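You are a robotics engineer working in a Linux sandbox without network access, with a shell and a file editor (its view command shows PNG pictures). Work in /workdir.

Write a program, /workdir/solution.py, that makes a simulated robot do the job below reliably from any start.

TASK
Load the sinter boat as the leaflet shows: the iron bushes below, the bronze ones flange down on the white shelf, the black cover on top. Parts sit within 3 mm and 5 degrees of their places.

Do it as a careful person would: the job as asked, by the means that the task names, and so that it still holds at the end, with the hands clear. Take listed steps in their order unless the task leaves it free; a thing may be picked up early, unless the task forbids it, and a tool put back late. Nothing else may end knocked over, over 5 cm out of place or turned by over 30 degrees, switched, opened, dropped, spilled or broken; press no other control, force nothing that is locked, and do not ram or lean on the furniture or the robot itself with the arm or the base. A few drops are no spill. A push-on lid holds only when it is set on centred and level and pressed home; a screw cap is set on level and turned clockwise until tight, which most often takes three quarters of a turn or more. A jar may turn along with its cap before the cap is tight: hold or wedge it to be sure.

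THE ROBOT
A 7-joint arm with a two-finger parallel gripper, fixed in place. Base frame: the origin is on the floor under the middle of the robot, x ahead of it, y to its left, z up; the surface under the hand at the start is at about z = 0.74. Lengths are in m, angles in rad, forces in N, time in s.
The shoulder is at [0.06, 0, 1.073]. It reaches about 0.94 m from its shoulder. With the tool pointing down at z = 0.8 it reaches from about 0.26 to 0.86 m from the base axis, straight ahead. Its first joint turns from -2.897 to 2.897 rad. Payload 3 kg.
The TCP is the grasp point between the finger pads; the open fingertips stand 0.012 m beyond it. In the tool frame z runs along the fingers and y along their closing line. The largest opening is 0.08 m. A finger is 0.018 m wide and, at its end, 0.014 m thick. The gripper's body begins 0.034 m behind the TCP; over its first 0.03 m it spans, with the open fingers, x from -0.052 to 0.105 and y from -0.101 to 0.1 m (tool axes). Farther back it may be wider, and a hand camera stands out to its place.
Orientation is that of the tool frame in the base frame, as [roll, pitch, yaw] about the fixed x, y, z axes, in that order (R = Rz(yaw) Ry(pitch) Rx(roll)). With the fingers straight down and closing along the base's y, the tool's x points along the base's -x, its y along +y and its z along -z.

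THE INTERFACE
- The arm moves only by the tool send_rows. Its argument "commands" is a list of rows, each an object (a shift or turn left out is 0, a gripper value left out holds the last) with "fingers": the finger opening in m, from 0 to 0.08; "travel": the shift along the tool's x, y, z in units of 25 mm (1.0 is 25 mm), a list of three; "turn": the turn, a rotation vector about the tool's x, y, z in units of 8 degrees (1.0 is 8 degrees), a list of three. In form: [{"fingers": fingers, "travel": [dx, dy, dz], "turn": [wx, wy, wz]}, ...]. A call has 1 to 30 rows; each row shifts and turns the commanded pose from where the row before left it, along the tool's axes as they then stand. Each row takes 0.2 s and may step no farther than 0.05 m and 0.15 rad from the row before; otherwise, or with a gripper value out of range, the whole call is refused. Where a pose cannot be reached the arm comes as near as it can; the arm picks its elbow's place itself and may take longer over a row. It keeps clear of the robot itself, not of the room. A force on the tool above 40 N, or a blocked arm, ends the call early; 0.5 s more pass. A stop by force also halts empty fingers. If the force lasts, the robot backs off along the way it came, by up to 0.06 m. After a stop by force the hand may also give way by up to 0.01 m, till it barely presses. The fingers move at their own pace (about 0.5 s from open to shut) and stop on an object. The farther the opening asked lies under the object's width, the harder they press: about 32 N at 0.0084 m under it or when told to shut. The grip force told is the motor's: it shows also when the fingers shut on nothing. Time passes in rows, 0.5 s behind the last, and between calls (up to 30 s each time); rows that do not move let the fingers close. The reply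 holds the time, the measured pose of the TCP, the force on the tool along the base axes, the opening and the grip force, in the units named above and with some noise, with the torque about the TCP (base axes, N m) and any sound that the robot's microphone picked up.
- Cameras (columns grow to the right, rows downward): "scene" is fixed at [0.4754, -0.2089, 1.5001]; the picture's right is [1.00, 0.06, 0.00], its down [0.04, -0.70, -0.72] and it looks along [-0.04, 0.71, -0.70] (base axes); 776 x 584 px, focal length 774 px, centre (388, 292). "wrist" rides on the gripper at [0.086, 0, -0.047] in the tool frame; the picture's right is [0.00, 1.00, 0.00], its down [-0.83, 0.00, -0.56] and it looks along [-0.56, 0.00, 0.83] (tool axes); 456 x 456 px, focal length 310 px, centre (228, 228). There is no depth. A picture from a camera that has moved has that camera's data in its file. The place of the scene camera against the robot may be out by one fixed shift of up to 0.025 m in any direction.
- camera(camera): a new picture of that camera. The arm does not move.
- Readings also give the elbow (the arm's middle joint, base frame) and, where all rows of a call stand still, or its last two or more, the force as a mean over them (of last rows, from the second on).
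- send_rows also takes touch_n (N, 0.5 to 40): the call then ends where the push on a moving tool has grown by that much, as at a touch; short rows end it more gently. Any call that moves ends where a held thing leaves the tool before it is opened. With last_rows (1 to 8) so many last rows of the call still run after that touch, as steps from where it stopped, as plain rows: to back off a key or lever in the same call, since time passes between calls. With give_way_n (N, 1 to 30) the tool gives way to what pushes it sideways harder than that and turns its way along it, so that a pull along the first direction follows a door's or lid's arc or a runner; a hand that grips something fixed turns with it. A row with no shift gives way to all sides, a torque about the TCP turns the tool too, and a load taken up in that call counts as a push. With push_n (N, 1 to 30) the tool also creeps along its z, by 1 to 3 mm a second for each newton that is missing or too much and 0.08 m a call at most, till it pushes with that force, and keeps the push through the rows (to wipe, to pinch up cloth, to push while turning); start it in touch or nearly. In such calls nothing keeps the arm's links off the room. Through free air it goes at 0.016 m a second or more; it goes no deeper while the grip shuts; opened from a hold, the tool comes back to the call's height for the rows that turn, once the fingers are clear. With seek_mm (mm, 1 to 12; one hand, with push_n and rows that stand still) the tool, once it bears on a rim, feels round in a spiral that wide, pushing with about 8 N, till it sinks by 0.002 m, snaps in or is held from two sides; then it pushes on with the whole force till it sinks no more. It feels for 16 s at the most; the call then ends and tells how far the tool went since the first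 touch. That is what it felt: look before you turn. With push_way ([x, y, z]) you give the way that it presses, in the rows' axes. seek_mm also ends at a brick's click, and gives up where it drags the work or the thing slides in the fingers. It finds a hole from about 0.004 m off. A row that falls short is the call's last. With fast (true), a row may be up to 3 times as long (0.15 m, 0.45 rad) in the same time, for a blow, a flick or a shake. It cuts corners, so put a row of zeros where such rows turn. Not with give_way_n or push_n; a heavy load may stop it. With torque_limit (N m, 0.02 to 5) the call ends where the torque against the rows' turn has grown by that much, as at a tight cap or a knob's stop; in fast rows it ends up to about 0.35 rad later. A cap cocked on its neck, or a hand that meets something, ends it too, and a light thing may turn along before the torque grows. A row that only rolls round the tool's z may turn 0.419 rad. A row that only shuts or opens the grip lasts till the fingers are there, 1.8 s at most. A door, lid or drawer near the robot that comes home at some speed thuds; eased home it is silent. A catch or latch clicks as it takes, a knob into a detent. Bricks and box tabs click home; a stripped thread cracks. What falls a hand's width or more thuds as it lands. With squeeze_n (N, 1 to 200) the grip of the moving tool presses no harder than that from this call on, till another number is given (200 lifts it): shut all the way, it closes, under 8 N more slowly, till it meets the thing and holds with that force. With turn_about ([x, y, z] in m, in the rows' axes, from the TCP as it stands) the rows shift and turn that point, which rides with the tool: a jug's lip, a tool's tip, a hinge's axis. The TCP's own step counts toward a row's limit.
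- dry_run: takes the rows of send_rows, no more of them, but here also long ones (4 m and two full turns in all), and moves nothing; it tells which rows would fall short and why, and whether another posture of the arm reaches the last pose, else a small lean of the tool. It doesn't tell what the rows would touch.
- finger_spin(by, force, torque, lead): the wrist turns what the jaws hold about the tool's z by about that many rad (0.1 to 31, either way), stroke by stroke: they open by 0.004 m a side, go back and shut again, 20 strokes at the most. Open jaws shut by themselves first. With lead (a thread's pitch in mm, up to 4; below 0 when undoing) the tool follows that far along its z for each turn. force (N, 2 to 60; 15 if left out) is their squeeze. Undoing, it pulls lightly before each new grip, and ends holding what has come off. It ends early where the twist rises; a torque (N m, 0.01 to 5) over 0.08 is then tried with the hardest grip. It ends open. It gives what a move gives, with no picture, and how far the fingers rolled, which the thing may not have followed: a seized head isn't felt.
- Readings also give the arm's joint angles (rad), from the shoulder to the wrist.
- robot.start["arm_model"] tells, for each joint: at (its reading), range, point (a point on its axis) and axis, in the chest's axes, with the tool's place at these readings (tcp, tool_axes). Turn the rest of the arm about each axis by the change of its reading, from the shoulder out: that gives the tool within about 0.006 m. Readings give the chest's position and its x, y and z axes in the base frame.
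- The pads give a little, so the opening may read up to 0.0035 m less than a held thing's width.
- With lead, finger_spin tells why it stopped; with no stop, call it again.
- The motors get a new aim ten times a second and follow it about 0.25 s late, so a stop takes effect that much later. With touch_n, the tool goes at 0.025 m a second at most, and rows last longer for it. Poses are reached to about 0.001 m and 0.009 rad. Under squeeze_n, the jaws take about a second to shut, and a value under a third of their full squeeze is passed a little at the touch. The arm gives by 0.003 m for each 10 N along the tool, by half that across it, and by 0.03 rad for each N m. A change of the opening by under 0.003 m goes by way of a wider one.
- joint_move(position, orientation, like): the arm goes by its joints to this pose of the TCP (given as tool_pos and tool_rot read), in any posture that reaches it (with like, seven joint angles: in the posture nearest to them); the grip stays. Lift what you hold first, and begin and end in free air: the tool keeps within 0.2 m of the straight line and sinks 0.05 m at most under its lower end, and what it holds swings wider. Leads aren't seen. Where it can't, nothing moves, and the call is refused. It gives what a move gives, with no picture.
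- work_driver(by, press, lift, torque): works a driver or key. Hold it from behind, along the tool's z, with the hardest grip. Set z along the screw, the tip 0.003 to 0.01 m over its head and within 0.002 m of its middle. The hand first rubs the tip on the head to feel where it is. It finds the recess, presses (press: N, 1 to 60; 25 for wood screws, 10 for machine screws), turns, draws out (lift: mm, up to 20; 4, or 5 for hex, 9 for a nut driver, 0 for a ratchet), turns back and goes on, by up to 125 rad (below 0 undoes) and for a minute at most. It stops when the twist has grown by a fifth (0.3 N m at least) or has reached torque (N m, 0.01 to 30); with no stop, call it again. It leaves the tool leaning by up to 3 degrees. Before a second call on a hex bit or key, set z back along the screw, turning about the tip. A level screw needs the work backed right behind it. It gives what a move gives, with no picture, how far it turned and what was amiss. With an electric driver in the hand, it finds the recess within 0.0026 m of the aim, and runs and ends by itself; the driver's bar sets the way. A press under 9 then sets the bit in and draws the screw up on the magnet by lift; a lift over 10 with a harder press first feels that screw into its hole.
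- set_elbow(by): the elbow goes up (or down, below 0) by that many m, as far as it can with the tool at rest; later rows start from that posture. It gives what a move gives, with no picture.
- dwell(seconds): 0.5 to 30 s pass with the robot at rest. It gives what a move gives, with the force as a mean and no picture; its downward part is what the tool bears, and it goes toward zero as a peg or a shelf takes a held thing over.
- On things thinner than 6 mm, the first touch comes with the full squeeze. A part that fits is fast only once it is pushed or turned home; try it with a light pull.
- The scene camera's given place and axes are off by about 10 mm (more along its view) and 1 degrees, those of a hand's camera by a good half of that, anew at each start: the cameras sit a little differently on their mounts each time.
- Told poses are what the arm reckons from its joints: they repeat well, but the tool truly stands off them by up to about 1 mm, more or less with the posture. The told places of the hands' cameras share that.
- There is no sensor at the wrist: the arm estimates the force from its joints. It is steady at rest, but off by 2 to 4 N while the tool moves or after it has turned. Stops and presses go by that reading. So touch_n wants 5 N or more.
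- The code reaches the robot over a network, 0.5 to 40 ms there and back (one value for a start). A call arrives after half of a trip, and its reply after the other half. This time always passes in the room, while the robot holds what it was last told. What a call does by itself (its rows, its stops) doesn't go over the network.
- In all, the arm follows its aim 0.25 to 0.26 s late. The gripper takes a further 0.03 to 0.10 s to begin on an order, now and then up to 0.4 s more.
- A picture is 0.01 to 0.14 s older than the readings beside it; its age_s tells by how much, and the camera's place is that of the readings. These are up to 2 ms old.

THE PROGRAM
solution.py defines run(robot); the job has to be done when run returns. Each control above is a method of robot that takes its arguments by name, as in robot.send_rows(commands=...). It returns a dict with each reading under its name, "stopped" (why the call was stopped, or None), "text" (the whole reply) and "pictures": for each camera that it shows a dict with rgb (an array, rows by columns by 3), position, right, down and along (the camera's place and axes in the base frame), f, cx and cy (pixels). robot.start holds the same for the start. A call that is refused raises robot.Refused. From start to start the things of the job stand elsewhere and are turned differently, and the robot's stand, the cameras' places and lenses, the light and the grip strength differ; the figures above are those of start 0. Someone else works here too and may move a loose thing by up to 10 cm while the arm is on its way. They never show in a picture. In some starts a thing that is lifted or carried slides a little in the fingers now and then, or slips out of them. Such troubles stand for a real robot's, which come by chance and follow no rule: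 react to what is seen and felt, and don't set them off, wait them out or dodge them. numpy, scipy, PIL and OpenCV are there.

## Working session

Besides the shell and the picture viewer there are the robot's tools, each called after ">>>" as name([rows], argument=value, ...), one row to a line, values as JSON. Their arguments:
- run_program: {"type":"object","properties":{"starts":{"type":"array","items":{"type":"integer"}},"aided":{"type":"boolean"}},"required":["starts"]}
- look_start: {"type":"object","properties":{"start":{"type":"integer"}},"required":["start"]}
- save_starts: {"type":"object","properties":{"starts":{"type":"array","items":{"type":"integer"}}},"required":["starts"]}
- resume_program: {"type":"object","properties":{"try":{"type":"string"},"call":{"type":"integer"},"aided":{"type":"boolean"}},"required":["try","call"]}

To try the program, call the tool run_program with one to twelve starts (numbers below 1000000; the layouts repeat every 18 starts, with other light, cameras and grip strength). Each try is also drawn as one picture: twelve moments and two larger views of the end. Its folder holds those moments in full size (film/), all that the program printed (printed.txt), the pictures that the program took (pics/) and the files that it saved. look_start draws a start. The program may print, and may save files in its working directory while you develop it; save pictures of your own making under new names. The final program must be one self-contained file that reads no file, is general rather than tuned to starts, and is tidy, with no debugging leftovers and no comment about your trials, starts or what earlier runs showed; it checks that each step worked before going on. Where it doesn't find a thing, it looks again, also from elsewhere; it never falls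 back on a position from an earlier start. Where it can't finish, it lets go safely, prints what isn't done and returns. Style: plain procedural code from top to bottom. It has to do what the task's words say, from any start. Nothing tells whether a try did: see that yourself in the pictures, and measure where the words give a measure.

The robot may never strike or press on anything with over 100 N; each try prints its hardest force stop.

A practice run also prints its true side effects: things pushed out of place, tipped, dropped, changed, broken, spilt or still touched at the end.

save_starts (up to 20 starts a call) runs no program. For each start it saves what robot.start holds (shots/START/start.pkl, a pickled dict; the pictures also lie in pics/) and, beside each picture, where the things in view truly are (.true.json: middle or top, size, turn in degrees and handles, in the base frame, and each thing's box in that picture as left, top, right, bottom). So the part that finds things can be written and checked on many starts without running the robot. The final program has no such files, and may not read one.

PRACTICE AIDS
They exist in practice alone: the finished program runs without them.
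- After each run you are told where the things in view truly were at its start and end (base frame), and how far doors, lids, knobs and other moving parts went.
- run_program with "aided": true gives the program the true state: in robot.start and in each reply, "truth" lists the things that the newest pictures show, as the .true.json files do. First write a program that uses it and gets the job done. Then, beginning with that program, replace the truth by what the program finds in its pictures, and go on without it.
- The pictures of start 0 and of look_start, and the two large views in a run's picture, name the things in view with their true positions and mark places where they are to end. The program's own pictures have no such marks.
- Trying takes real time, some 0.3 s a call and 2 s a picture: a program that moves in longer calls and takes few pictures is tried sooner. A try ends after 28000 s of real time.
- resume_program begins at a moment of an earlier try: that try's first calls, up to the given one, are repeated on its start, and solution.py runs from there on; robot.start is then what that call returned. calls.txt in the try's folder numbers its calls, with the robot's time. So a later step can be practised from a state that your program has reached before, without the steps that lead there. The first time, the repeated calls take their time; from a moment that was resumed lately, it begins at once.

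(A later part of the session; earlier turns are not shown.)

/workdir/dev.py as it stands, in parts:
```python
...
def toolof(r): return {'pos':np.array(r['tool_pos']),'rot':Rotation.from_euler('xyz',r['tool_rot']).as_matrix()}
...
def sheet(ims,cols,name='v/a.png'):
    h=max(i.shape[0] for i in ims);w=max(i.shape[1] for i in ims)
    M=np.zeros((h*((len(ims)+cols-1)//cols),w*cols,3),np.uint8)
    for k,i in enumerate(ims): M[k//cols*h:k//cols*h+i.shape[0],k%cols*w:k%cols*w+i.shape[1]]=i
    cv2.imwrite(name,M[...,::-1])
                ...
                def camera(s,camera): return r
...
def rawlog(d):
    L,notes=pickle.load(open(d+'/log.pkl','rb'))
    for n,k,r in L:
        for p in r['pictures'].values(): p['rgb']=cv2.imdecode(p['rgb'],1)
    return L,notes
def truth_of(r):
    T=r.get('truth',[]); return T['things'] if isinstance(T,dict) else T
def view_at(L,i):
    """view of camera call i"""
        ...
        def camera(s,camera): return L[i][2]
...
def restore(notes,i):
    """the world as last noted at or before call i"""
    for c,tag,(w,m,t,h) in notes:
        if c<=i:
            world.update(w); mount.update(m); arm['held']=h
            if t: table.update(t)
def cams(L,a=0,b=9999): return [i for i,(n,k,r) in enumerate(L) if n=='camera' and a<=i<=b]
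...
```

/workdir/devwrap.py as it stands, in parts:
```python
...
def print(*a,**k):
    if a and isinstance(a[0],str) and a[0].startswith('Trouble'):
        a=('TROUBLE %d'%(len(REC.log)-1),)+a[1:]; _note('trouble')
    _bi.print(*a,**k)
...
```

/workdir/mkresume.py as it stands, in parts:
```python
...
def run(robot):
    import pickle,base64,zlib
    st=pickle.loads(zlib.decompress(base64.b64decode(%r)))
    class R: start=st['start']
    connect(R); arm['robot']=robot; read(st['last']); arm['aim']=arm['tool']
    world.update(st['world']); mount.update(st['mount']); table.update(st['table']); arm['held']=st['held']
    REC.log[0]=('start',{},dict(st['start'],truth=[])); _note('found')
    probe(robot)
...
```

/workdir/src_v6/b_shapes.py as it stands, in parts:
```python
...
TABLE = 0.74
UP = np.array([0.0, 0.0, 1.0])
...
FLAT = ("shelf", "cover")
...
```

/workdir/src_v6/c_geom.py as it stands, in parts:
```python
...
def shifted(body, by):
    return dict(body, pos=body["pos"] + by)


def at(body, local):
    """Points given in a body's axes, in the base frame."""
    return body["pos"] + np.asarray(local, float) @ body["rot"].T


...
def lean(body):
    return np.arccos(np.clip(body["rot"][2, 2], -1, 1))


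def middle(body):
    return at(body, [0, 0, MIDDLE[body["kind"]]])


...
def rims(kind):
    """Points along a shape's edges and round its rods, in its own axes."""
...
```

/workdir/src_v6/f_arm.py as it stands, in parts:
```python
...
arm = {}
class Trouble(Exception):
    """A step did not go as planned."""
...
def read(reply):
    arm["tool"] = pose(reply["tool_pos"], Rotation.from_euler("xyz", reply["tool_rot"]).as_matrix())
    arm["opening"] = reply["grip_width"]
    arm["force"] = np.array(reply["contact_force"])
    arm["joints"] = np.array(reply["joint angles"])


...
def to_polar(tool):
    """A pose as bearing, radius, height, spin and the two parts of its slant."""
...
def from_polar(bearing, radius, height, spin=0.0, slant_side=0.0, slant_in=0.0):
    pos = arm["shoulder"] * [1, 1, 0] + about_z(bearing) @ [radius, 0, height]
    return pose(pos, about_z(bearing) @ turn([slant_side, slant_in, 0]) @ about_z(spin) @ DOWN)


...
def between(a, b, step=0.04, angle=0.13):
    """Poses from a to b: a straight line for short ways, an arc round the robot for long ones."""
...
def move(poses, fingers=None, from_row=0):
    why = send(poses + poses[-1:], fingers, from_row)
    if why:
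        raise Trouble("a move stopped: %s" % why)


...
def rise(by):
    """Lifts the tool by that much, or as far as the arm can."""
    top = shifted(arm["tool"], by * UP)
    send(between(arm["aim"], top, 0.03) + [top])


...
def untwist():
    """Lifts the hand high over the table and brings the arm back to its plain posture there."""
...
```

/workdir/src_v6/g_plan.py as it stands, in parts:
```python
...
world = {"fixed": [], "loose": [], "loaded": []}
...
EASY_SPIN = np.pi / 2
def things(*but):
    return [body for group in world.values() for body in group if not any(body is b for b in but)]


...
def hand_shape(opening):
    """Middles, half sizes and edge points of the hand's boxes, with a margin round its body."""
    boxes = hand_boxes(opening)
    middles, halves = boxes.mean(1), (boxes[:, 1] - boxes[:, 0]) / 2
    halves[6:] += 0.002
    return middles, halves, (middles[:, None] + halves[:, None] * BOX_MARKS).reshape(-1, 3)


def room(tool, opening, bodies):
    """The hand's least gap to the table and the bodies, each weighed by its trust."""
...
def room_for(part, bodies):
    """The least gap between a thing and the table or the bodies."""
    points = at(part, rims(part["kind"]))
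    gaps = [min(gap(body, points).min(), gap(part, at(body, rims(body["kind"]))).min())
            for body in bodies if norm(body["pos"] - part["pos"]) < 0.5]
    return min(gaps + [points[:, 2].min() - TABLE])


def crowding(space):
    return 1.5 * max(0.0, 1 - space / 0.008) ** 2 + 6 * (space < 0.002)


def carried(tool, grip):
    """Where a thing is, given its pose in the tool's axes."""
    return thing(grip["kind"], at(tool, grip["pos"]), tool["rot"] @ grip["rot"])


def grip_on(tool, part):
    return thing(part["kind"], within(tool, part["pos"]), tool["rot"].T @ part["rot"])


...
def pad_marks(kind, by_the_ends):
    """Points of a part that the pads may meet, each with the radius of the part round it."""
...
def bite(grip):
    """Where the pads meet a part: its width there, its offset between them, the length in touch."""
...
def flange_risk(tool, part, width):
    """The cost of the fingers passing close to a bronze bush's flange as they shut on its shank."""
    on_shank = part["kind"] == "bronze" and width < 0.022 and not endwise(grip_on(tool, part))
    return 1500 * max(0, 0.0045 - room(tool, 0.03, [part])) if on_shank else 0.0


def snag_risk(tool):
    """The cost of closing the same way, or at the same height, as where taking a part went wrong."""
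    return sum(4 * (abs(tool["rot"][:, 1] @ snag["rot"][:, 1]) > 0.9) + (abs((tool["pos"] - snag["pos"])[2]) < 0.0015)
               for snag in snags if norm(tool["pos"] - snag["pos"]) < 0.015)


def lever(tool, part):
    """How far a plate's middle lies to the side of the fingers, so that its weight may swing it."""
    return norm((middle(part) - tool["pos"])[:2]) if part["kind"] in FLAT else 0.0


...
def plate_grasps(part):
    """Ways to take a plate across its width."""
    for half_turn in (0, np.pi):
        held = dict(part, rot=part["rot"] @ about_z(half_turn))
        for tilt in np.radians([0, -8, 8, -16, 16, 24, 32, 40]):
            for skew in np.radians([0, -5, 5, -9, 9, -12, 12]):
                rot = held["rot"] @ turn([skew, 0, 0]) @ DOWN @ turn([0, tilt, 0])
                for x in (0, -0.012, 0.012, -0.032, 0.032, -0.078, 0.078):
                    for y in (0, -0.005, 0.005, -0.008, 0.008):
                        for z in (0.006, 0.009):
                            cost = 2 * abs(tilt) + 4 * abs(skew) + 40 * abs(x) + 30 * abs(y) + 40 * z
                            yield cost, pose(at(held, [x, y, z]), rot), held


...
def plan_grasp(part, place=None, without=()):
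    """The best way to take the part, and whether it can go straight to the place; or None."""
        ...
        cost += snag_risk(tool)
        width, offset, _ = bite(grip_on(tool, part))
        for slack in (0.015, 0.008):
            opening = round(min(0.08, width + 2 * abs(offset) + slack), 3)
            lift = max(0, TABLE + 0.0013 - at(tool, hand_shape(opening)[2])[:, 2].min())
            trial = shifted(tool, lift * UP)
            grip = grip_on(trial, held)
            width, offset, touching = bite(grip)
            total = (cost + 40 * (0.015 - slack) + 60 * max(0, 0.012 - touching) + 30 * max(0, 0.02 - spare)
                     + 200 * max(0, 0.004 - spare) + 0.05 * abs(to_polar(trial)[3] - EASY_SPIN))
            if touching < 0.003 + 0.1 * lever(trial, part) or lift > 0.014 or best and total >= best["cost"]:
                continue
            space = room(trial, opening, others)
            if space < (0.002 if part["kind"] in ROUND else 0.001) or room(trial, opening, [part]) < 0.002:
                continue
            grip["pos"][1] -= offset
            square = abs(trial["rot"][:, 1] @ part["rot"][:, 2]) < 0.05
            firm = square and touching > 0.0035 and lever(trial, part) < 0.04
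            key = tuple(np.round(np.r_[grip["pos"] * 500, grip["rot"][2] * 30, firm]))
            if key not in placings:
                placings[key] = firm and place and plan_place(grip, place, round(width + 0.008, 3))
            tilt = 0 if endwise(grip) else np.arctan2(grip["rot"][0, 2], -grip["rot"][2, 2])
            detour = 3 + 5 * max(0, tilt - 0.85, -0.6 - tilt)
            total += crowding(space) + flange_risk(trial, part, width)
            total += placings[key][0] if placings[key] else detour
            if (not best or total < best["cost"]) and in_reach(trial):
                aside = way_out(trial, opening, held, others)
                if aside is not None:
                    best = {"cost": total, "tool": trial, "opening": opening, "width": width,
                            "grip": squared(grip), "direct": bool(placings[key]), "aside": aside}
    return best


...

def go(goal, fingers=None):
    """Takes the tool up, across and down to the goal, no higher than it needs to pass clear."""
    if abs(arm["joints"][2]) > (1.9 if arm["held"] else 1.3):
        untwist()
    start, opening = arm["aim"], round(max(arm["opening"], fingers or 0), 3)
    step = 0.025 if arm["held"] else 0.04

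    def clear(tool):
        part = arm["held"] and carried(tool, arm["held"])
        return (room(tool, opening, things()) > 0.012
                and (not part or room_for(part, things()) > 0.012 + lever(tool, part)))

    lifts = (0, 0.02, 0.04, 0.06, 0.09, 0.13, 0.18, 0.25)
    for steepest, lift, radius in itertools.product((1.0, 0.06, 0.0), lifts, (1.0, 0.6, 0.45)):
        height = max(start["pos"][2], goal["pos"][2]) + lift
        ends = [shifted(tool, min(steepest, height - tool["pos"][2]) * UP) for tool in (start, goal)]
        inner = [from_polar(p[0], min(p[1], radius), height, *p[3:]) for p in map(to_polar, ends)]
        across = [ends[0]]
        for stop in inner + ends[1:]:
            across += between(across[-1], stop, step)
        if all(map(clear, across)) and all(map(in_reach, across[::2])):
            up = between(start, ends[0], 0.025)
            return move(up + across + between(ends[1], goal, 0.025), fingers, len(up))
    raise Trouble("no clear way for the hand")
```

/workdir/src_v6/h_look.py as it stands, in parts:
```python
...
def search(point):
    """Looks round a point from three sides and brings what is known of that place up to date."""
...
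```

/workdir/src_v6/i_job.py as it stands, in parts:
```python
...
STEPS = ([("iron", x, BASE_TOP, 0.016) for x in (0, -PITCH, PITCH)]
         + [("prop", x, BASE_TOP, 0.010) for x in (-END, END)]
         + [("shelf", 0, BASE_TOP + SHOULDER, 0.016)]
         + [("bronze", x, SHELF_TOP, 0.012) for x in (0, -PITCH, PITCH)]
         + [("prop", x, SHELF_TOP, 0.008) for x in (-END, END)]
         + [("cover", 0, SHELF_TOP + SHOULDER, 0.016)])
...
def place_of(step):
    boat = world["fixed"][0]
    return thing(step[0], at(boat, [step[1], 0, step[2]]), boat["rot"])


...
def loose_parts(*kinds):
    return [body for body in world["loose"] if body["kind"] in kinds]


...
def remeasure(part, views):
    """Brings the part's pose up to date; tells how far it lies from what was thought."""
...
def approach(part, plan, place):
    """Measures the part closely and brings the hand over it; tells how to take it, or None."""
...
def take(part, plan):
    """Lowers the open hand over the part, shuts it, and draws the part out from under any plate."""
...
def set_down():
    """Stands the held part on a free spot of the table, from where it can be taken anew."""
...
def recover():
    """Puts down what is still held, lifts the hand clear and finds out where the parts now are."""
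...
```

```bash
cd /workdir; cat > t55.py <<'E'
from dev import *
L,N=rawlog(sys.argv[1]); a,b=int(sys.argv[2]),int(sys.argv[3])
for i,(n,k,r) in enumerate(L):
    if a<=i<=b and n!='camera': print(i,n,len(k.get('commands',[])) or '',{x:y for x,y in k.items() if x in('touch_n','push_n')} or '',r['tool_pos'],np.round(r['tool_rot'],2),r['grip_width'],np.round(r['joint angles'],2),(r['stopped'] or '')[:40])
E
python3 t55.py runs/038_start3013 280 320
```

```text
280 send_rows 30  [0.8298, 0.0945, 0.8701] [-3.14  0.    2.75] 0.0 [ 0.14  0.98 -0.02  1.07  0.01  1.09  0.5 ] stopped in row 9: the held thing left th
281 send_rows 2  [0.8289, 0.0971, 0.8689] [3.14 0.   2.76] 0.0101 [ 0.14  0.98 -0.02  1.08  0.02  1.09  0.5 ] 
282 send_rows 3  [0.8281, 0.0989, 0.9227] [3.14 0.   2.76] 0.0101 [ 0.14  0.91 -0.02  1.06  0.02  1.18  0.51] 
283 send_rows 9  [0.8005, 0.1077, 0.9887] [3.14 0.   2.76] 0.08 [ 0.16  0.72 -0.02  1.21  0.01  1.2   0.52] 
285 send_rows 16  [0.8296, 0.1262, 0.9885] [-3.14  0.    1.56] 0.08 [ 0.26  0.91 -0.19  0.9   0.16  1.35  1.68] 
287 send_rows 14  [0.8262, 0.019, 1.0549] [-3.14 -0.45  1.52] 0.08 [-0.06  0.8  -0.04  0.94  0.48  1.43  1.45] 
289 send_rows 30  [0.8086, 0.108, 1.0549] [ 3.14 -0.    2.5 ] 0.08 [ 0.1   0.76  0.08  0.99 -0.05  1.4   0.8 ] 
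290 send_rows 9  [0.8341, 0.1114, 1.0537] [ 3.14 -0.    2.5 ] 0.08 [ 0.12  1.04  0.06  0.49 -0.05  1.61  0.79] 
291 send_rows 2  [0.834, 0.1111, 1.054] [ 3.14 -0.    2.5 ] 0.08 [ 0.12  1.04  0.06  0.49 -0.05  1.61  0.79] 
292 send_rows 3  [0.832, 0.1113, 1.063] [ 3.14 -0.    2.5 ] 0.08 [ 0.13  1.04  0.06  0.46 -0.05  1.64  0.79] 
293 send_rows 2  [0.8319, 0.1112, 1.063] [ 3.14 -0.    2.5 ] 0.08 [ 0.13  1.04  0.06  0.46 -0.05  1.64  0.79] 
294 send_rows 3  [0.8306, 0.1113, 1.0669] [ 3.14 -0.    2.5 ] 0.08 [ 0.13  1.03  0.06  0.46 -0.05  1.65  0.79] 
295 send_rows 2  [0.8306, 0.1113, 1.067] [ 3.14 -0.    2.5 ] 0.08 [ 0.13  1.03  0.06  0.46 -0.05  1.65  0.79] 
296 send_rows 3  [0.83, 0.1103, 1.0708] [ 3.14 -0.    2.5 ] 0.08 [ 0.13  1.03  0.06  0.47 -0.05  1.65  0.79] 
297 send_rows 2  [0.83, 0.1104, 1.0712] [3.14 0.   2.5 ] 0.08 [ 0.13  1.03  0.06  0.47 -0.05  1.65  0.79] 
298 send_rows 3  [0.8281, 0.1106, 1.075] [ 3.14 -0.    2.5 ] 0.08 [ 0.13  1.04  0.06  0.43 -0.05  1.67  0.79] 
299 send_rows 2  [0.8281, 0.1105, 1.0751] [ 3.14 -0.    2.5 ] 0.08 [ 0.13  1.04  0.06  0.43 -0.05  1.67  0.79] 
300 send_rows 3  [0.8273, 0.1099, 1.0798] [3.14 0.   2.5 ] 0.08 [ 0.13  1.02  0.06  0.46 -0.05  1.66  0.79] 
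301 send_rows 2  [0.8273, 0.11, 1.0798] [3.14 0.   2.5 ] 0.08 [ 0.13  1.02  0.06  0.46 -0.05  1.66  0.79] 
302 send_rows 3  [0.8261, 0.1098, 1.0851] [3.14 0.   2.5 ] 0.08 [ 0.13  1.02  0.06  0.44 -0.05  1.68  0.79] 
303 send_rows 2  [0.826, 0.1102, 1.085] [3.14 0.   2.5 ] 0.08 [ 0.13  1.02  0.06  0.44 -0.05  1.68  0.79] 
304 send_rows 3  [0.8252, 0.1099, 1.0888] [3.14 0.   2.5 ] 0.08 [ 0.13  1.    0.06  0.46 -0.04  1.67  0.79] 
305 send_rows 2  [0.825, 0.1098, 1.0892] [3.14 0.   2.5 ] 0.08 [ 0.13  1.    0.06  0.46 -0.04  1.67  0.79] 
306 send_rows 3  [0.824, 0.1101, 1.0923] [3.14 0.   2.5 ] 0.08 [ 0.13  1.    0.06  0.47 -0.04  1.68  0.79] 
307 send_rows 2  [0.824, 0.11, 1.0923] [3.14 0.   2.5 ] 0.08 [ 0.13  1.    0.06  0.47 -0.04  1.68  0.79] 
308 send_rows 3  [0.8229, 0.11, 1.0961] [3.14 0.   2.5 ] 0.08 [ 0.13  0.99  0.05  0.47 -0.04  1.68  0.79] 
309 send_rows 11  [0.815, 0.1354, 0.989] [-3.14  0.    2.51] 0.08 [ 0.18  0.83  0.01  1.03 -0.01  1.28  0.81] 
311 send_rows 16  [0.8141, 0.1023, 0.9883] [ 3.14 -0.   -2.62] 0.08 [ 0.03  0.8   0.18  1.09 -0.13  1.27 -0.33] 
313 send_rows 20  [0.8329, 0.131, 0.9901] [ 3.14 -0.2  -1.03] 0.08 [ 0.03  0.87  0.32  1.   -0.46  1.27 -1.74] 
315 send_rows 30  [0.8471, 0.1129, 0.9278] [3.14 0.   2.51] 0.08 [ 0.14  1.04  0.01  0.8  -0.01  1.29  0.78] 
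316 send_rows 3  [0.8474, 0.1135, 0.8867] [3.14 0.   2.51] 0.08 [ 0.14  1.09  0.01  0.84 -0.    1.22  0.78] 
318 send_rows 9  [0.8405, 0.118, 0.8161] [3.14 0.   2.51] 0.0353 [ 0.15  1.15  0.01  0.91 -0.    1.09  0.78] 
320 send_rows 7  [0.8405, 0.118, 0.8161] [3.14 0.   2.51] 0.0353 [ 0.15  1.15  0.01  0.91 -0.    1.09  0.78] 
```

```bash
cd /workdir; python3 t55.py runs/038_start3013 156 232 | awk '{print}' | cut -c1-110 | grep -v "^1[6-7][5-9] \|^19[0-9]" ; cat > t56.py <<'E'
from dev import *
L,N=rawlog('runs/038_start3013')
for i in cams(L,150,235):
    print(i,[(t['centre'],t['yaw'],t['tilt']) for t in truth_of(L[i][2]) if 'shelf' in t['name']])
cs=[c for c in cams(L,150,235)]
pick=[c for c in cs if c in (157,159,161,169,171,181,183,185,204,206,208,229)]
print(pick)
sheet([L[i][2]['pictures']['wrist']['rgb'] for i in pick],4)
E
python3 t56.py
```

```text
157 send_rows 11  [0.5178, -0.4239, 0.8899] [-3.14  0.24  2.74] 0.0798 [-0.47  0.41 -0.27  2.1   0.42  0.44 -0
159 send_rows 11  [0.5408, -0.4346, 0.8198] [2.91 0.   2.73] 0.0699 [-0.57  0.7  -0.23  1.73  0.5   0.87 -0.69
161 send_rows 7  [0.5408, -0.4345, 0.8199] [2.91 0.   2.73] 0.0699 [-0.57  0.7  -0.23  1.73  0.5   0.87 -0.69]
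162 send_rows 23 {'touch_n': 7.0} [0.5408, -0.4358, 0.7646] [2.91 0.   2.73] 0.0699 [-0.59  0.81 -0.2   1.69  
163 send_rows 2  [0.5407, -0.4357, 0.7646] [2.91 0.01 2.73] 0.054 [-0.6   0.81 -0.2   1.69  0.53  0.8  -0.73] 
164 send_rows 12  [0.5404, -0.4363, 0.7811] [2.91 0.01 2.73] 0.0 [-0.59  0.78 -0.21  1.71  0.52  0.81 -0.72] s
171 send_rows 18  [0.5196, -0.4578, 0.9889] [-3.14 -0.   -2.34] 0.0798 [-0.57  0.39 -0.24  1.77  0.11  0.99 -1
173 send_rows 18  [0.6065, -0.1049, 0.9375] [-3.14 -0.2  -1.82] 0.0798 [-0.13  0.22 -0.02  2.16 -0.27  0.81 -1
181 send_rows 11  [0.5172, -0.4282, 0.8861] [3.14 0.25 2.6 ] 0.0798 [-0.43  0.43 -0.31  2.1   0.43  0.41 -0.53
183 send_rows 11  [0.5396, -0.442, 0.8207] [2.89 0.01 2.59] 0.0689 [-0.6   0.7  -0.22  1.73  0.53  0.85 -0.6 ]
185 send_rows 7  [0.5432, -0.4365, 0.8228] [2.86 0.01 2.59] 0.0798 [-0.61  0.69 -0.21  1.73  0.54  0.86 -0.61]
186 send_rows 22 {'touch_n': 7.0} [0.5433, -0.4367, 0.7672] [2.86 0.01 2.59] 0.0798 [-0.63  0.8  -0.17  1.69  
187 send_rows 2  [0.5429, -0.4371, 0.7675] [2.86 0.01 2.59] 0.0103 [-0.63  0.8  -0.17  1.69  0.58  0.79 -0.65]
188 send_rows 2  [0.5429, -0.4371, 0.7676] [2.86 0.01 2.59] 0.0204 [-0.63  0.8  -0.17  1.69  0.58  0.79 -0.65]
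189 send_rows 3  [0.543, -0.4372, 0.823] [2.86 0.01 2.59] 0.0204 [-0.62  0.69 -0.2   1.73  0.54  0.86 -0.61] 
200 send_rows 11  [0.5983, -0.1739, 0.8736] [ 3.14 -0.   -1.57] 0.08 [-0.32  0.35  0.01  2.16 -0.01  0.63 -1.8
202 send_rows 27  [0.5665, -0.4461, 0.9331] [ 3.14 -0.2   2.56] 0.08 [-0.43  0.68 -0.38  1.44  0.22  1.26 -0.2
204 send_rows 11  [0.523, -0.4183, 0.886] [-3.14  0.25  2.56] 0.08 [-0.41  0.42 -0.31  2.11  0.39  0.4  -0.44]
206 send_rows 11  [0.544, -0.433, 0.8212] [2.87 0.01 2.56] 0.0691 [-0.59  0.69 -0.22  1.75  0.56  0.84 -0.58] 
208 send_rows 7  [0.5446, -0.4333, 0.818] [2.94 0.   2.56] 0.0699 [-0.54  0.69 -0.25  1.76  0.51  0.8  -0.53] 
209 send_rows 22 {'touch_n': 7.0} [0.5446, -0.4339, 0.7646] [2.94 0.   2.56] 0.0699 [-0.57  0.8  -0.21  1.72  
210 send_rows 2  [0.5447, -0.4342, 0.7656] [2.94 0.01 2.56] 0.0107 [-0.56  0.8  -0.21  1.73  0.54  0.72 -0.56]
211 send_rows 2  [0.545, -0.4338, 0.7645] [2.94 0.01 2.56] 0.0206 [-0.57  0.8  -0.21  1.73  0.55  0.72 -0.57] 
212 send_rows 3  [0.5451, -0.4337, 0.8198] [2.94 0.01 2.56] 0.0208 [-0.55  0.69 -0.24  1.76  0.51  0.8  -0.53]
213 send_rows 15  [0.5585, -0.4404, 0.9916] [-3.14 -0.2   2.57] 0.0798 [-0.44  0.58 -0.35  1.45  0.16  1.34 -0
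215 send_rows 10  [0.4729, -0.3849, 0.9748] [3.14 0.25 2.57] 0.0798 [-0.37  0.09 -0.38  2.31  0.16  0.51 -0.3 
217 send_rows 18  [0.5206, -0.4504, 0.9895] [ 3.14  0.   -2.52] 0.0798 [-0.53  0.38 -0.27  1.78  0.12  1.   -1
219 send_rows 18  [0.6065, -0.1053, 0.9363] [-3.14 -0.2  -1.82] 0.0798 [-0.12  0.22 -0.03  2.16 -0.28  0.8  -1
221 send_rows 12  [0.5992, 0.0029, 0.8736] [-3.14  0.   -1.57] 0.0798 [-0.1   0.29  0.1   2.26 -0.05  0.59 -1.
223 send_rows 11  [0.5986, -0.1739, 0.8741] [-3.14  0.   -1.57] 0.0798 [-0.3   0.35 -0.02  2.17  0.01  0.63 -1
225 send_rows 26  [0.5688, -0.4442, 0.926] [-3.14 -0.2   2.58] 0.0798 [-0.4   0.7  -0.4   1.45  0.23  1.25 -0.
227 send_rows 12  [0.5469, -0.431, 0.8101] [3.11 0.   2.57] 0.0689 [-0.43  0.7  -0.32  1.8   0.37  0.7  -0.4 ]
229 send_rows 7  [0.5471, -0.4308, 0.8085] [ 3.14 -0.    2.57] 0.0689 [-0.41  0.71 -0.34  1.79  0.35  0.7  -0.
230 send_rows 23 {'touch_n': 7.0} [0.5471, -0.4308, 0.7534] [ 3.14 -0.    2.57] 0.0689 [-0.42  0.83 -0.32  1.7
231 send_rows 2  [0.5472, -0.4306, 0.7534] [ 3.14 -0.    2.57] 0.0536 [-0.42  0.83 -0.32  1.75  0.41  0.62 -0.
232 send_rows 27  [0.5996, -0.1349, 0.8583] [ 3.14  0.   -1.58] 0.0536 [-0.32  0.36  0.07  2.2  -0.04  0.59 -1
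152 [([0.543, -0.436, 0.76], 156.0, 23)]
154 [([0.543, -0.436, 0.76], 156.0, 23)]
156 [([0.543, -0.436, 0.76], 156.0, 23)]
158 [([0.543, -0.436, 0.76], 156.0, 23)]
160 [([0.543, -0.436, 0.76], 156.0, 23)]
168 [([0.54, -0.444, 0.757], 149.0, 16)]
170 [([0.54, -0.444, 0.757], 149.0, 16)]
172 [([0.54, -0.444, 0.757], 149.0, 16)]
174 [([0.54, -0.444, 0.757], 149.0, 16)]
176 [([0.54, -0.444, 0.757], 149.0, 16)]
178 [([0.54, -0.444, 0.757], 149.0, 16)]
180 [([0.54, -0.444, 0.757], 149.0, 16)]
182 [([0.54, -0.444, 0.757], 149.0, 16)]
184 [([0.54, -0.444, 0.757], 149.0, 16)]
191 [([0.545, -0.434, 0.757], 147.0, 17)]
193 [([0.545, -0.434, 0.757], 147.0, 17)]
195 [([0.545, -0.434, 0.757], 147.0, 17)]
197 [([0.545, -0.434, 0.757], 147.0, 17)]
199 [([0.545, -0.434, 0.757], 147.0, 17)]
201 [([0.545, -0.434, 0.757], 147.0, 17)]
203 [([0.545, -0.434, 0.757], 147.0, 17)]
205 [([0.545, -0.434, 0.757], 147.0, 17)]
207 [([0.545, -0.434, 0.757], 147.0, 17)]
214 [([0.548, -0.43, 0.75], 147.0, 0)]
216 [([0.548, -0.43, 0.75], 147.0, 0)]
218 [([0.548, -0.43, 0.75], 147.0, 0)]
220 [([0.548, -0.43, 0.75], 147.0, 0)]
222 [([0.548, -0.43, 0.75], 147.0, 0)]
224 [([0.548, -0.43, 0.75], 147.0, 0)]
226 [([0.548, -0.43, 0.75], 147.0, 0)]
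228 [([0.548, -0.43, 0.75], 147.0, 0)]
233 [([0.6, -0.135, 0.855], -90.0, 0)]
[]Traceback (most recent call last):
  File "/workdir/t56.py", line 8, in <module>
    sheet([L[i][2]['pictures']['wrist']['rgb'] for i in pick],4)
    ~~~~~^^^^^^^^^^^^^^^^^^^^^^^^^^^^^^^^^^^^^^^^^^^^^^^^^^^^^^^
  File "/workdir/dev.py", line 15, in sheet
    h=max(i.shape[0] for i in ims);w=max(i.shape[1] for i in ims)
ValueError: max() iterable argument is empty
```

```bash
cd /workdir; cat > t56.py <<'E'
from dev import *
L,N=rawlog('runs/038_start3013')
restore(N,163)
pick=[156,158,160,180,182,184,203,205,207]
sheet([L[i][2]['pictures']['wrist']['rgb'] for i in pick],3)
E
python3 t56.py
```

```text
(no output)
```

View /workdir/v/a.png

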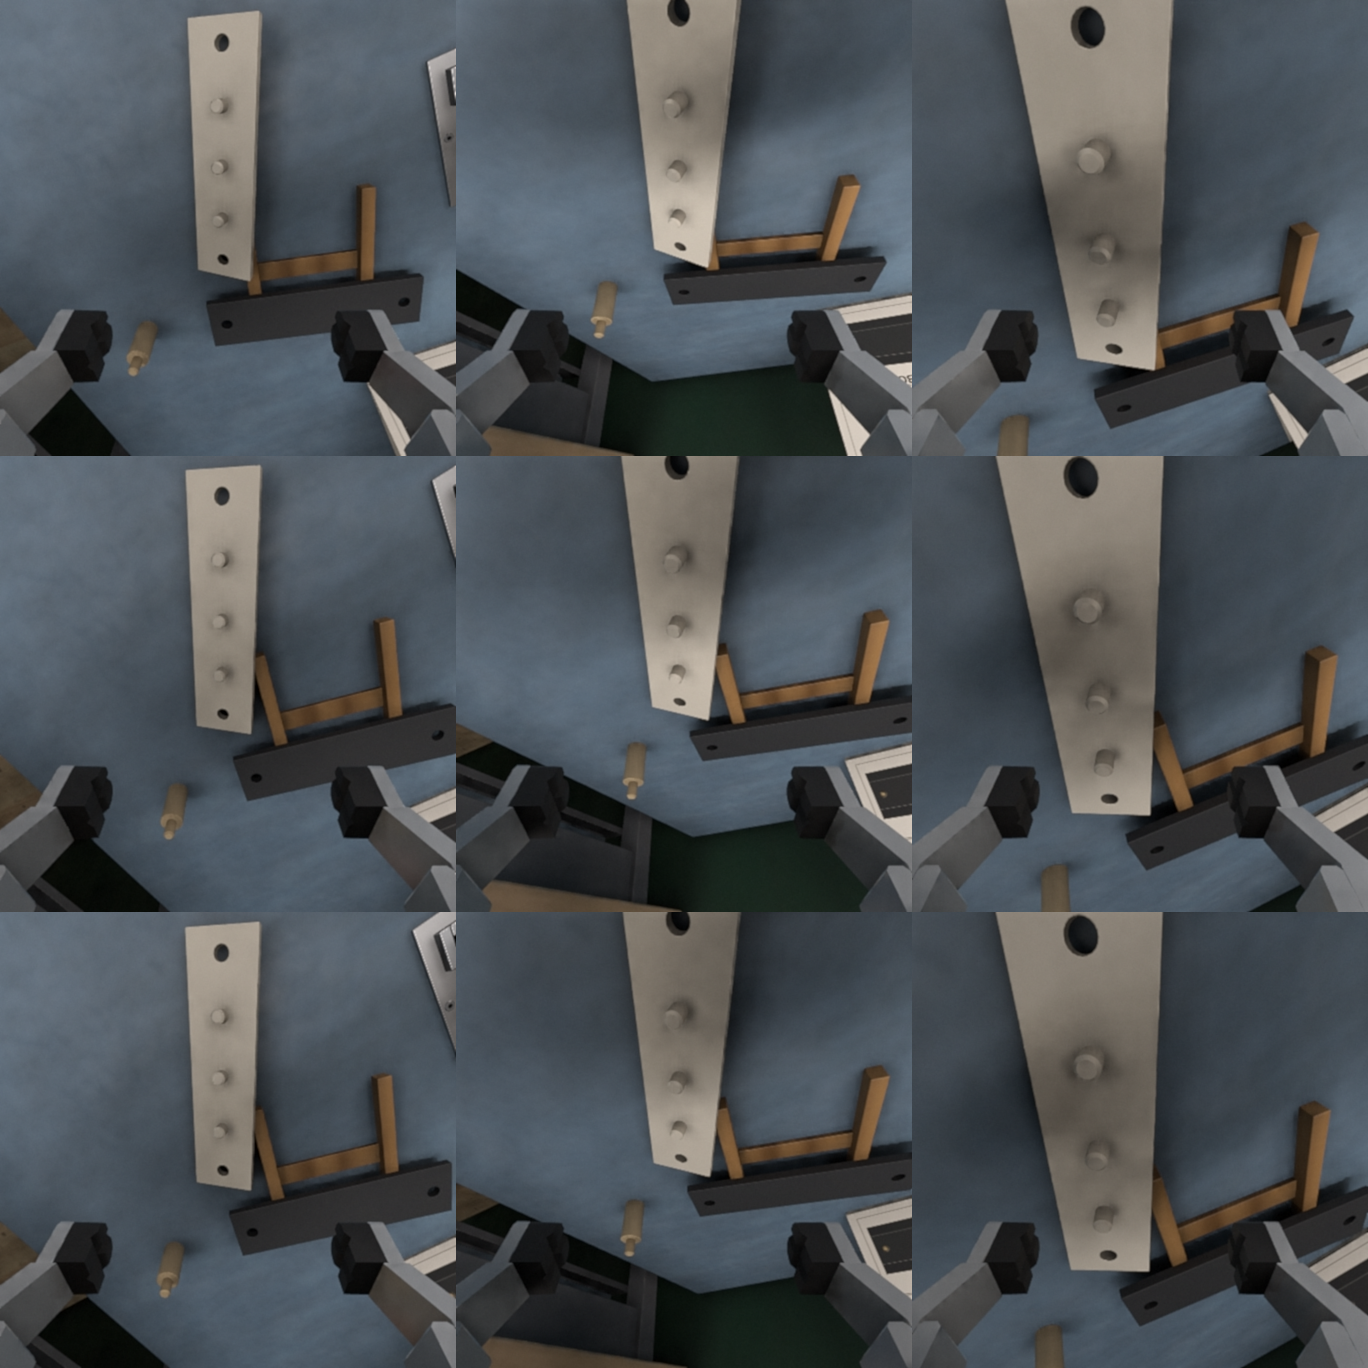

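```bash
cd /workdir; cat > t57.py <<'E'
from dev import *
L,N=rawlog('runs/038_start3013')
def depth(grip):
    m=pad_marks('shelf',False); x,y,z=at(grip,m[:,:3]).T
    return [round(1000*(0.012-z[(abs(x)<0.008)&(s*m[:,1]>0)].min()),1) for s in (-1,1)]
for cams_,close,nt in (([156,158,160],162,140),([180,182,184],186,175),([203,205,207],209,198)):
    restore(N,nt); V=[view_at(L,i) for i in cams_]
    world['loose']=[b for b in world['loose']]
    part=[b for b in things() if b['kind']=='shelf'][0]
    remeasure(part,V)
    tool=toolof(L[close][2])
    g=grip_on(tool,part)
    print('lean %.1f'%np.degrees(lean(part)),'lowest %.1f'%(1000*(at(part,rims('shelf'))[:,2].min()-TABLE)),'skew %.1f'%np.degrees(np.arcsin(g['rot'][1,2])),bite(g),depth(g),'hand low %.1f'%(1000*(at(tool,hand_shape(round(L[close][2]['grip_width'],3))[2])[:,2].min()-TABLE)))
    p=plan_grasp(part,place_of(STEPS[5])); g=grip_on(p['tool'],part)
    print('  plan',p['cost'],p['opening'],'skew %.1f'%np.degrees(np.arcsin(g['rot'][1,2])),bite(g),depth(g),p['direct'])
E
python3 t57.py; grep -h " shelf .* lean [1-9]" runs/0[23]*/out.txt | cut -c1-110 | tail -30
```

```text
lean 22.5 lowest -0.4 skew -9.2 (np.float64(0.05460656371021429), np.float64(-0.0004759278376117535), np.float64(0.003)) [np.float64(9.6), np.float64(1.0)] hand low 1.3
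  plan 4.59445483264883 0.07 skew -9.0 (np.float64(0.054586646112459294), np.float64(-0.001735760856603345), np.float64(0.004)) [np.float64(9.7), np.float64(1.2)] False
lean 16.1 lowest -1.0 skew -0.2 (np.float64(0.05400335059898599), np.float64(-0.010838190217694006), np.float64(0.004)) [np.float64(2.4), np.float64(2.2)] hand low 0.5
  plan 1.3451570585591859 0.08 skew 0.0 (np.float64(0.05399999999999998), np.float64(-0.010803785664844516), np.float64(0.004)) [np.float64(1.3), np.float64(1.3)] True
lean 16.5 lowest -0.9 skew -4.9 (np.float64(0.0003816684937059528), np.float64(0.025071205978508333), np.float64(0.0)) [np.float64(5.1), np.float64(0.5)] hand low 2.7
  plan 1.3476368323137988 0.08 skew -0.0 (np.float64(0.054000000000000006), np.float64(-0.01085461870463767), np.float64(0.004)) [np.float64(1.4), np.float64(1.4)] True
#164 t355 shelf (0.540 0.598 0.742) lean 2 s0.77 | cost 0.8 spin 1.8 tilt 0 open 69/53.8
#350 t838 shelf (0.578 -0.207 0.756) lean 2 s0.74 | cost 3.3 spin 2.1 tilt 0 open 69/53.8 DETOUR
#163 t413 shelf (0.543 -0.432 0.750) lean 22 s0.72 | cost 4.7 spin 0.3 tilt 0 open 79/53.8 DETOUR
#54 t599 shelf (0.757 -0.507 0.749) lean 5 s0.75 | cost 5.5 spin 2.5 tilt 32 open 69/53.8 DETOUR
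#31 t618 shelf (0.656 -0.101 0.795) lean 18 s0.74 | cost 3.3 spin 1.9 tilt 0 open 69/53.8 DETOUR
#169 t373 shelf (0.694 -0.389 0.750) lean 5 s0.74 | cost 0.7 spin 2.1 tilt 0 open 62/53.6
#249 t657 shelf (0.525 -0.627 0.749) lean 19 s0.76 | cost 5.1 spin 0.3 tilt 0 open 70/53.6 DETOUR
#309 t736 shelf (0.628 -0.206 0.748) lean 15 s0.64 | cost 0.9 spin 2.3 tilt 0 open 69/53.6
#351 t849 shelf (0.635 -0.203 0.749) lean 14 s0.67 | cost 0.7 spin 2.3 tilt 0 open 69/53.6
#134 t326 shelf (0.525 -0.628 0.749) lean 19 s0.77 | cost 5.0 spin 0.3 tilt 0 open 70/54.0 DETOUR
#163 t426 shelf (0.543 -0.433 0.750) lean 22 s0.68 | cost 4.6 spin 0.3 tilt 0 open 70/54.0 DETOUR
#137 t312 shelf (0.694 -0.388 0.750) lean 5 s0.79 | cost 0.7 spin 2.1 tilt 0 open 80/53.7
```

```bash
cd /workdir; cat mkresume.py; python3 - <<'E'
p='src/g_plan.py'; s=open(p).read()
old='''def snag_risk(tool):'''
new='''def edge_risk(grip):
    """The cost of a pad catching little more than the upper edge of a plate's side."""
    if grip["kind"] not in FLAT:
        return 0.0
    x, y, z = at(grip, pad_marks(grip["kind"], False)[:, :3]).T
    return 2000 * max(0, *(z[(np.abs(x) < 0.008) & (side * y > 0)].min() - 0.008 for side in (-1, 1)))


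def snag_risk(tool):'''
assert old in s; s=s.replace(old,new)
old='''[0, -5, 5, -9, 9, -12, 12]'''
new='''[0, -5, 5, -9, 9, -12, 12, -16, 16, -20, 20]'''
assert old in s; s=s.replace(old,new)
old='''            total += crowding(space) + flange_risk(trial, part, width)
'''
new='''            total += crowding(space) + flange_risk(trial, part, width) + edge_risk(grip)
'''
assert old in s; s=s.replace(old,new)
old=s[s.index('def go(goal'):]
new='''def way_to(goal, opening):
    """The poses up, and those across and down to the goal, no higher than needed to pass clear; or None."""
    start, step = arm["aim"], 0.025 if arm["held"] else 0.04

    def clear(tool):
        part = arm["held"] and carried(tool, arm["held"])
        return (room(tool, opening, things()) > 0.012
                and (not part or room_for(part, things()) > 0.012 + lever(tool, part)))

    lifts = (0, 0.02, 0.04, 0.06, 0.09, 0.13, 0.18, 0.25)
    for steepest, lift, radius in itertools.product((1.0, 0.06, 0.0), lifts, (1.0, 0.6, 0.45)):
        height = max(start["pos"][2], goal["pos"][2]) + lift
        ends = [shifted(tool, min(steepest, height - tool["pos"][2]) * UP) for tool in (start, goal)]
        inner = [from_polar(p[0], min(p[1], radius), height, *p[3:]) for p in map(to_polar, ends)]
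        across = [ends[0]]
        for stop in inner + ends[1:]:
            across += between(across[-1], stop, step)
        if all(map(clear, across)) and all(map(in_reach, ends + across[1:-1:2])):
            return between(start, ends[0], 0.025), across + between(ends[1], goal, 0.025)
    return None


def go(goal, fingers=None):
    """Takes the tool to the goal; an arm that is twisted or at a dead end goes by way of its plain posture."""
    opening = round(max(arm["opening"], fingers or 0), 3)
    way = abs(arm["joints"][2]) < (1.9 if arm["held"] else 1.3) and way_to(goal, opening)
    if not way:
        untwist()
        way = way_to(goal, opening)
    if not way:
        raise Trouble("no clear way for the hand")
    move(way[0] + way[1], fingers, len(way[0]))
'''
s=s.replace(old,new)
open(p,'w').write(s)
E
time python3 t57.py
```

```text
# usage: mkresume.py rundir call probe.py   -> solution.py that restores the state noted at that call and runs probe()
import sys,pickle,base64,zlib,glob
d,c,f=sys.argv[1],int(sys.argv[2]),sys.argv[3]
L,N=pickle.load(open(d+'/log.pkl','rb'))
st={}
for cc,tag,(w,m,t,h) in N:
    if cc<=c:
        st.update(world=w,mount=m,held=h)
        if t: st['table']=t
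s0=dict(L[0][2]); s0.pop('truth',None); p=dict(s0['pictures']['wrist']); import numpy as np; p['rgb']=np.zeros((8,8,3),np.uint8); s0['pictures']={'wrist':p}
st['start']=s0; st['last']={k:v for k,v in [r for n,k,r in L[:c+1] if 'tool_pos' in r][-1].items() if k not in('pictures','truth')}
blob=base64.b64encode(zlib.compress(pickle.dumps(st))).decode()
src=''.join(open(x).read() for x in sorted(glob.glob('src/[a-z]_*.py')))
src+='''
def run(robot):
    import pickle,base64,zlib
    st=pickle.loads(zlib.decompress(base64.b64decode(%r)))
    class R: start=st['start']
    connect(R); arm['robot']=robot; read(st['last']); arm['aim']=arm['tool']
    world.update(st['world']); mount.update(st['mount']); table.update(st['table']); arm['held']=st['held']
    REC.log[0]=('start',{},dict(st['start'],truth=[])); _note('found')
    probe(robot)
'''%blob
open('solution.py','w').write(src+open(f).read()+open('devwrap.py').read())
lean 22.5 lowest -0.4 skew -9.2 (np.float64(0.05460656371021429), np.float64(-0.0004759278376117535), np.float64(0.003)) [np.float64(9.6), np.float64(1.0)] hand low 1.3
  plan 4.967505582458264 0.07 skew -20.0 (np.float64(0.05347956266904441), np.float64(0.000684040286651354), np.float64(0.008)) [np.float64(23.1), np.float64(4.6)] False
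lean 16.1 lowest -1.0 skew -0.2 (np.float64(0.05400335059898599), np.float64(-0.010838190217694006), np.float64(0.004)) [np.float64(2.4), np.float64(2.2)] hand low 0.5
  plan 4.570162552327723 0.07 skew -12.0 (np.float64(0.05448326396616757), np.float64(0.00013143063093701453), np.float64(0.008)) [np.float64(15.6), np.float64(4.4)] False
lean 16.5 lowest -0.9 skew -4.9 (np.float64(0.0003816684937059528), np.float64(0.025071205978508333), np.float64(0.0)) [np.float64(5.1), np.float64(0.5)] hand low 2.7
  plan 4.572639415026989 0.07 skew -12.0 (np.float64(0.05448326396616761), np.float64(0.00010545296149405171), np.float64(0.008)) [np.float64(15.6), np.float64(4.4)] False
real	1m2.099s
user	0m57.249s
sys	0m0.195s
```

```bash
cd /workdir; python3 - <<'E'
p='src/g_plan.py'; s=open(p).read()
old='''            total += crowding(space) + flange_risk(trial, part, width) + edge_risk(grip)
'''
new='''            total += crowding(space) + flange_risk(trial, part, width)
'''
assert old in s; s=s.replace(old,new)
old='''            total = (cost + 40 * (0.015 - slack) + 60 * max(0, 0.012 - touching) + 30 * max(0, 0.02 - spare)
                     + 200 * max(0, 0.004 - spare) + 0.05 * abs(to_polar(trial)[3] - EASY_SPIN))
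'''
new='''            total = (cost + 40 * (0.015 - slack) + 60 * max(0, 0.012 - touching) + 30 * max(0, 0.02 - spare)
                     + 200 * max(0, 0.004 - spare) + 0.05 * abs(to_polar(trial)[3] - EASY_SPIN) + edge_risk(grip))
'''
assert old in s; s=s.replace(old,new)
old='''    return 2000 * max(0, *(z[(np.abs(x) < 0.008) & (side * y > 0)].min() - 0.008 for side in (-1, 1)))
'''
new='''    tops = [z[(np.abs(x) < 0.008) & (side * y > 0)].min(initial=0.012) for side in (-1, 1)]
    return 2000 * max(0, max(tops) - 0.008)
'''
assert old in s; s=s.replace(old,new)
open(p,'w').write(s)
E
time python3 t57.py; cat p_go.py; grep -n "^#1[0-6]" runs/038_start3013/out.txt | cut -c1-80; sed -n '145,156p' runs/038_start3013/calls.txt | cut -c1-100; python3 t55.py runs/038_start3013 136 156 | cut -c1-100
```

```text
lean 22.5 lowest -0.4 skew -9.2 (np.float64(0.05460656371021429), np.float64(-0.0004759278376117535), np.float64(0.003)) [np.float64(9.6), np.float64(1.0)] hand low 1.3
  plan 4.967505582458264 0.07 skew -20.0 (np.float64(0.05347956266904441), np.float64(0.000684040286651354), np.float64(0.008)) [np.float64(23.1), np.float64(4.6)] False
lean 16.1 lowest -1.0 skew -0.2 (np.float64(0.05400335059898599), np.float64(-0.010838190217694006), np.float64(0.004)) [np.float64(2.4), np.float64(2.2)] hand low 0.5
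  plan 4.570162552327723 0.07 skew -12.0 (np.float64(0.05448326396616757), np.float64(0.00013143063093701453), np.float64(0.008)) [np.float64(15.6), np.float64(4.4)] False
lean 16.5 lowest -0.9 skew -4.9 (np.float64(0.0003816684937059528), np.float64(0.025071205978508333), np.float64(0.0)) [np.float64(5.1), np.float64(0.5)] hand low 2.7
  plan 4.572639415026989 0.07 skew -12.0 (np.float64(0.05448326396616761), np.float64(0.00010545296149405171), np.float64(0.008)) [np.float64(15.6), np.float64(4.4)] False

def probe(robot):
    load_the_boat(); withdraw(); print('Done' if not steps_left() else 'Not done %d'%len(steps_left()))
14:#106 t288 prop (0.711 -0.084 0.740) lean 0 s0.70 | cost 0.0 spin 1.6 tilt 0 o
17:#121 t316 prop (0.726 -0.197 0.740) lean 0 s0.69 | cost 0.0 spin 1.6 tilt 0 o
21:#137 t355 prop (0.726 -0.197 0.740) lean 0 s0.70 | cost 0.0 spin 1.6 tilt 0 o
25:#163 t426 shelf (0.543 -0.433 0.750) lean 22 s0.68 | cost 4.6 spin 0.3 tilt 0
145 365.1 s camera
146 369.3 s send_rows
147 369.3 s camera
148 370.9 s send_rows
149 372.1 s send_rows
150 376.1 s joint_move
151 380.2 s send_rows
152 380.2 s camera
153 383.0 s send_rows
154 383.0 s camera
155 396.3 s send_rows
156 396.3 s camera
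136 send_rows 22 {'touch_n': 7.0} [0.726, -0.196, 0.7731] [ 3.14 -0.   -1.86] 0.0374 [-1.02  1.21  0
137 send_rows 2  [0.726, -0.1961, 0.7731] [ 3.14 -0.   -1.86] 0.0212 [-1.02  1.21  0.97  1.5  -1.1  
138 send_rows 14  [0.5987, -0.2227, 0.8282] [-3.14  0.   -1.58] 0.0212 [-1.45  0.98  1.13  2.01 -1.1
140 send_rows 2  [0.5993, -0.2219, 0.8117] [ 3.14 -0.   -1.57] 0.0212 [-1.42  1.    1.09  2.   -1.15
141 send_rows 2  [0.5984, -0.2228, 0.8083] [-3.14  0.   -1.57] 0.0212 [-1.42  1.    1.09  2.   -1.16
142 send_rows 9 {'touch_n': 7.0} [0.5991, -0.2231, 0.7933] [-3.14  0.   -1.57] 0.0212 [-1.4   1.02  
143 send_rows 2  [0.5991, -0.2231, 0.7933] [-3.14  0.   -1.57] 0.0313 [-1.4   1.02  1.05  1.99 -1.17
144 send_rows 3  [0.5985, -0.2229, 0.8482] [-3.14  0.   -1.57] 0.0313 [-1.46  0.93  1.15  2.02 -1.07
146 send_rows 16  [0.6063, -0.1054, 0.9367] [ 3.14 -0.19 -1.82] 0.0798 [-1.33  0.67  1.3   2.1  -0.9
148 send_rows 5  [0.6061, -0.1044, 1.0366] [ 3.14 -0.19 -1.82] 0.0798 [-1.48  0.58  1.53  2.02 -0.8 
149 send_rows 3  [0.5508, -0.0929, 1.1203] [ 3.14 -0.   -1.82] 0.0798 [-1.86  0.7   1.94  2.1  -0.66
150 joint_move   [0.5514, -0.0939, 1.1203] [-3.14 -0.   -1.82] 0.0798 [-0.19 -0.18  0.    2.14 -0.  
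151 send_rows 18  [0.5984, 0.0036, 0.874] [ 3.14  0.   -1.58] 0.0798 [-0.08  0.28  0.09  2.26 -0.04 
153 send_rows 11  [0.597, -0.1732, 0.8736] [ 3.14  0.   -1.58] 0.0798 [-0.32  0.34  0.01  2.17  0.  
155 send_rows 25  [0.5648, -0.4433, 0.9355] [ 3.14 -0.2   2.73] 0.0798 [-0.42  0.66 -0.37  1.47  0.1
real	1m2.175s
user	0m59.803s
sys	0m0.193s
```

```bash
cd /workdir; cat > t58.py <<'E'
from dev import *
import cProfile,pstats
L,N=rawlog('runs/038_start3013')
restore(N,140); V=[view_at(L,i) for i in (156,158,160)]
part=[b for b in things() if b['kind']=='shelf'][0]
cProfile.run("plan_grasp(part,place_of(STEPS[5]))",'/tmp/prof')
pstats.Stats('/tmp/prof').sort_stats('cumtime').print_stats(14)
E
python3 t58.py | tail -20 | cut -c1-130
cat > p_shelf.py <<'E'

def probe(robot):
    for k in range(2):
        try:
            part=loose_parts('shelf')[0]
            if k==0: search(part['pos']); part=loose_parts('shelf')[0]
            plan=approach(part,plan_grasp(part),None); take(part,plan)
            print('skew %.0f'%np.degrees(np.arcsin(grip_on(plan['tool'],part)['rot'][1,2])))
            rise(0.04); r=robot.camera(camera='wrist'); T=r.get('truth',[]); T=T['things'] if isinstance(T,dict) else T
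            print('Done held',arm['opening'],[(t['centre'],t['yaw'],t['tilt']) for t in T if 'shelf' in t['name']])
            set_down()
            r=robot.camera(camera='wrist'); T=r.get('truth',[]); T=T['things'] if isinstance(T,dict) else T
            print('Done set',middle(world['loose'][-1]),[(t['centre'],t['yaw'],t['tilt']) for t in T if 'shelf' in t['name']])
            break
        except Trouble as t:
            print('Trouble:',t); recover()
E
python3 mkresume.py runs/038_start3013 154 p_shelf.py
```

```text
   Ordered by: cumulative time
   List reduced from 168 to 14 due to restriction <14>

   ncalls  tottime  percall  cumtime  percall filename:lineno(function)
        1    0.000    0.000   24.347   24.347 {built-in method builtins.exec}
        1    0.005    0.005   24.347   24.347 <string>:1(<module>)
        1    0.587    0.587   24.342   24.342 /workdir/src/g_plan.py:233(plan_grasp)
     5161    1.913    0.000   13.815    0.003 /workdir/src/g_plan.py:27(room)
   103787    0.889    0.000    7.306    0.000 /workdir/src/c_geom.py:103(outside)
   425996    5.660    0.000    5.660    0.000 {method 'reduce' of 'numpy.ufunc' objects}
   179505    0.144    0.000    5.103    0.000 {method 'max' of 'numpy.ndarray' objects}
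    30361    1.241    0.000    5.093    0.000 /workdir/src/c_geom.py:108(gap)
    18884    0.641    0.000    4.558    0.000 /workdir/src/f_arm.py:49(to_polar)
   298091    1.388    0.000    3.407    0.000 /workdir/src/c_geom.py:18(norm)
    28275    1.093    0.000    2.154    0.000 /workdir/src/g_plan.py:88(bite)
```

>>> resume_program(try="038_start3013", call=154, aided=true)

```text
start 3013: the program ran to its end; ended at 483 s after 23 calls; force stops 0; side effects: none; picture: runs/039_start3013/film.png
truly, at the start (base frame, m): long iron bush middle [0.75, 0.032, 0.752], turned 84.0 degrees; flanged bronze bush middle [0.765, 0.3, 0.751], turned -82.0 degrees; long iron bush middle [0.451, 0.098, 0.754], turned -179.0 degrees; flanged bronze bush middle [0.831, 0.1, 0.751], turned -174.0 degrees; long iron bush middle [0.742, -0.02, 0.754], turned -120.0 degrees; flanged bronze bush middle [0.612, 0.267, 0.757], turned 81.0 degrees; ceramic prop middle [0.712, -0.083, 0.77], turned -130.0 degrees; ceramic prop middle [0.419, -0.253, 0.77], turned -14.0 degrees; ceramic prop middle [0.679, -0.587, 0.77], turned -131.0 degrees; ceramic prop middle [0.727, -0.196, 0.77], turned 126.0 degrees; ceramic shelf middle [0.543, -0.436, 0.76], turned 156.0 degrees; graphite cover middle [0.714, -0.411, 0.758], turned -105.0 degrees; sinter boat base middle [0.6, -0.135, 0.76], turned -90.0 degrees
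truly, at the end (base frame, m): long iron bush middle [0.6, -0.181, 0.774], turned 16.0 degrees; flanged bronze bush middle [0.765, 0.3, 0.751], turned -82.0 degrees; long iron bush middle [0.6, -0.135, 0.774], turned 167.0 degrees; flanged bronze bush middle [0.831, 0.1, 0.751], turned -174.0 degrees; long iron bush middle [0.6, -0.089, 0.774], turned -73.0 degrees; flanged bronze bush middle [0.612, 0.267, 0.757], turned 81.0 degrees; ceramic prop middle [0.599, -0.047, 0.79], turned -123.0 degrees; ceramic prop middle [0.419, -0.253, 0.77], turned -14.0 degrees; ceramic prop middle [0.679, -0.587, 0.77], turned -131.0 degrees; ceramic prop middle [0.599, -0.223, 0.79], turned 149.0 degrees; ceramic shelf middle [0.485, -0.561, 0.75], turned 127.0 degrees; graphite cover middle [0.714, -0.411, 0.758], turned -105.0 degrees; plate rest middle [0.671, -0.4, 0.747], turned -105.0 degrees; sinter boat base middle [0.6, -0.135, 0.76], turned -90.0 degrees
Done held 0.0529 [([0.543, -0.438, 0.8], 157.0, 22)]
Done set [ 0.484 -0.56   0.744] [([0.485, -0.561, 0.75], 127.0, 0)]
clock 483 real 108 cpu 58 calls 24
```

```bash
cd /workdir; python3 mkresume.py runs/038_start3013 178 p_shelf.py
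```

```text
(no output)
```

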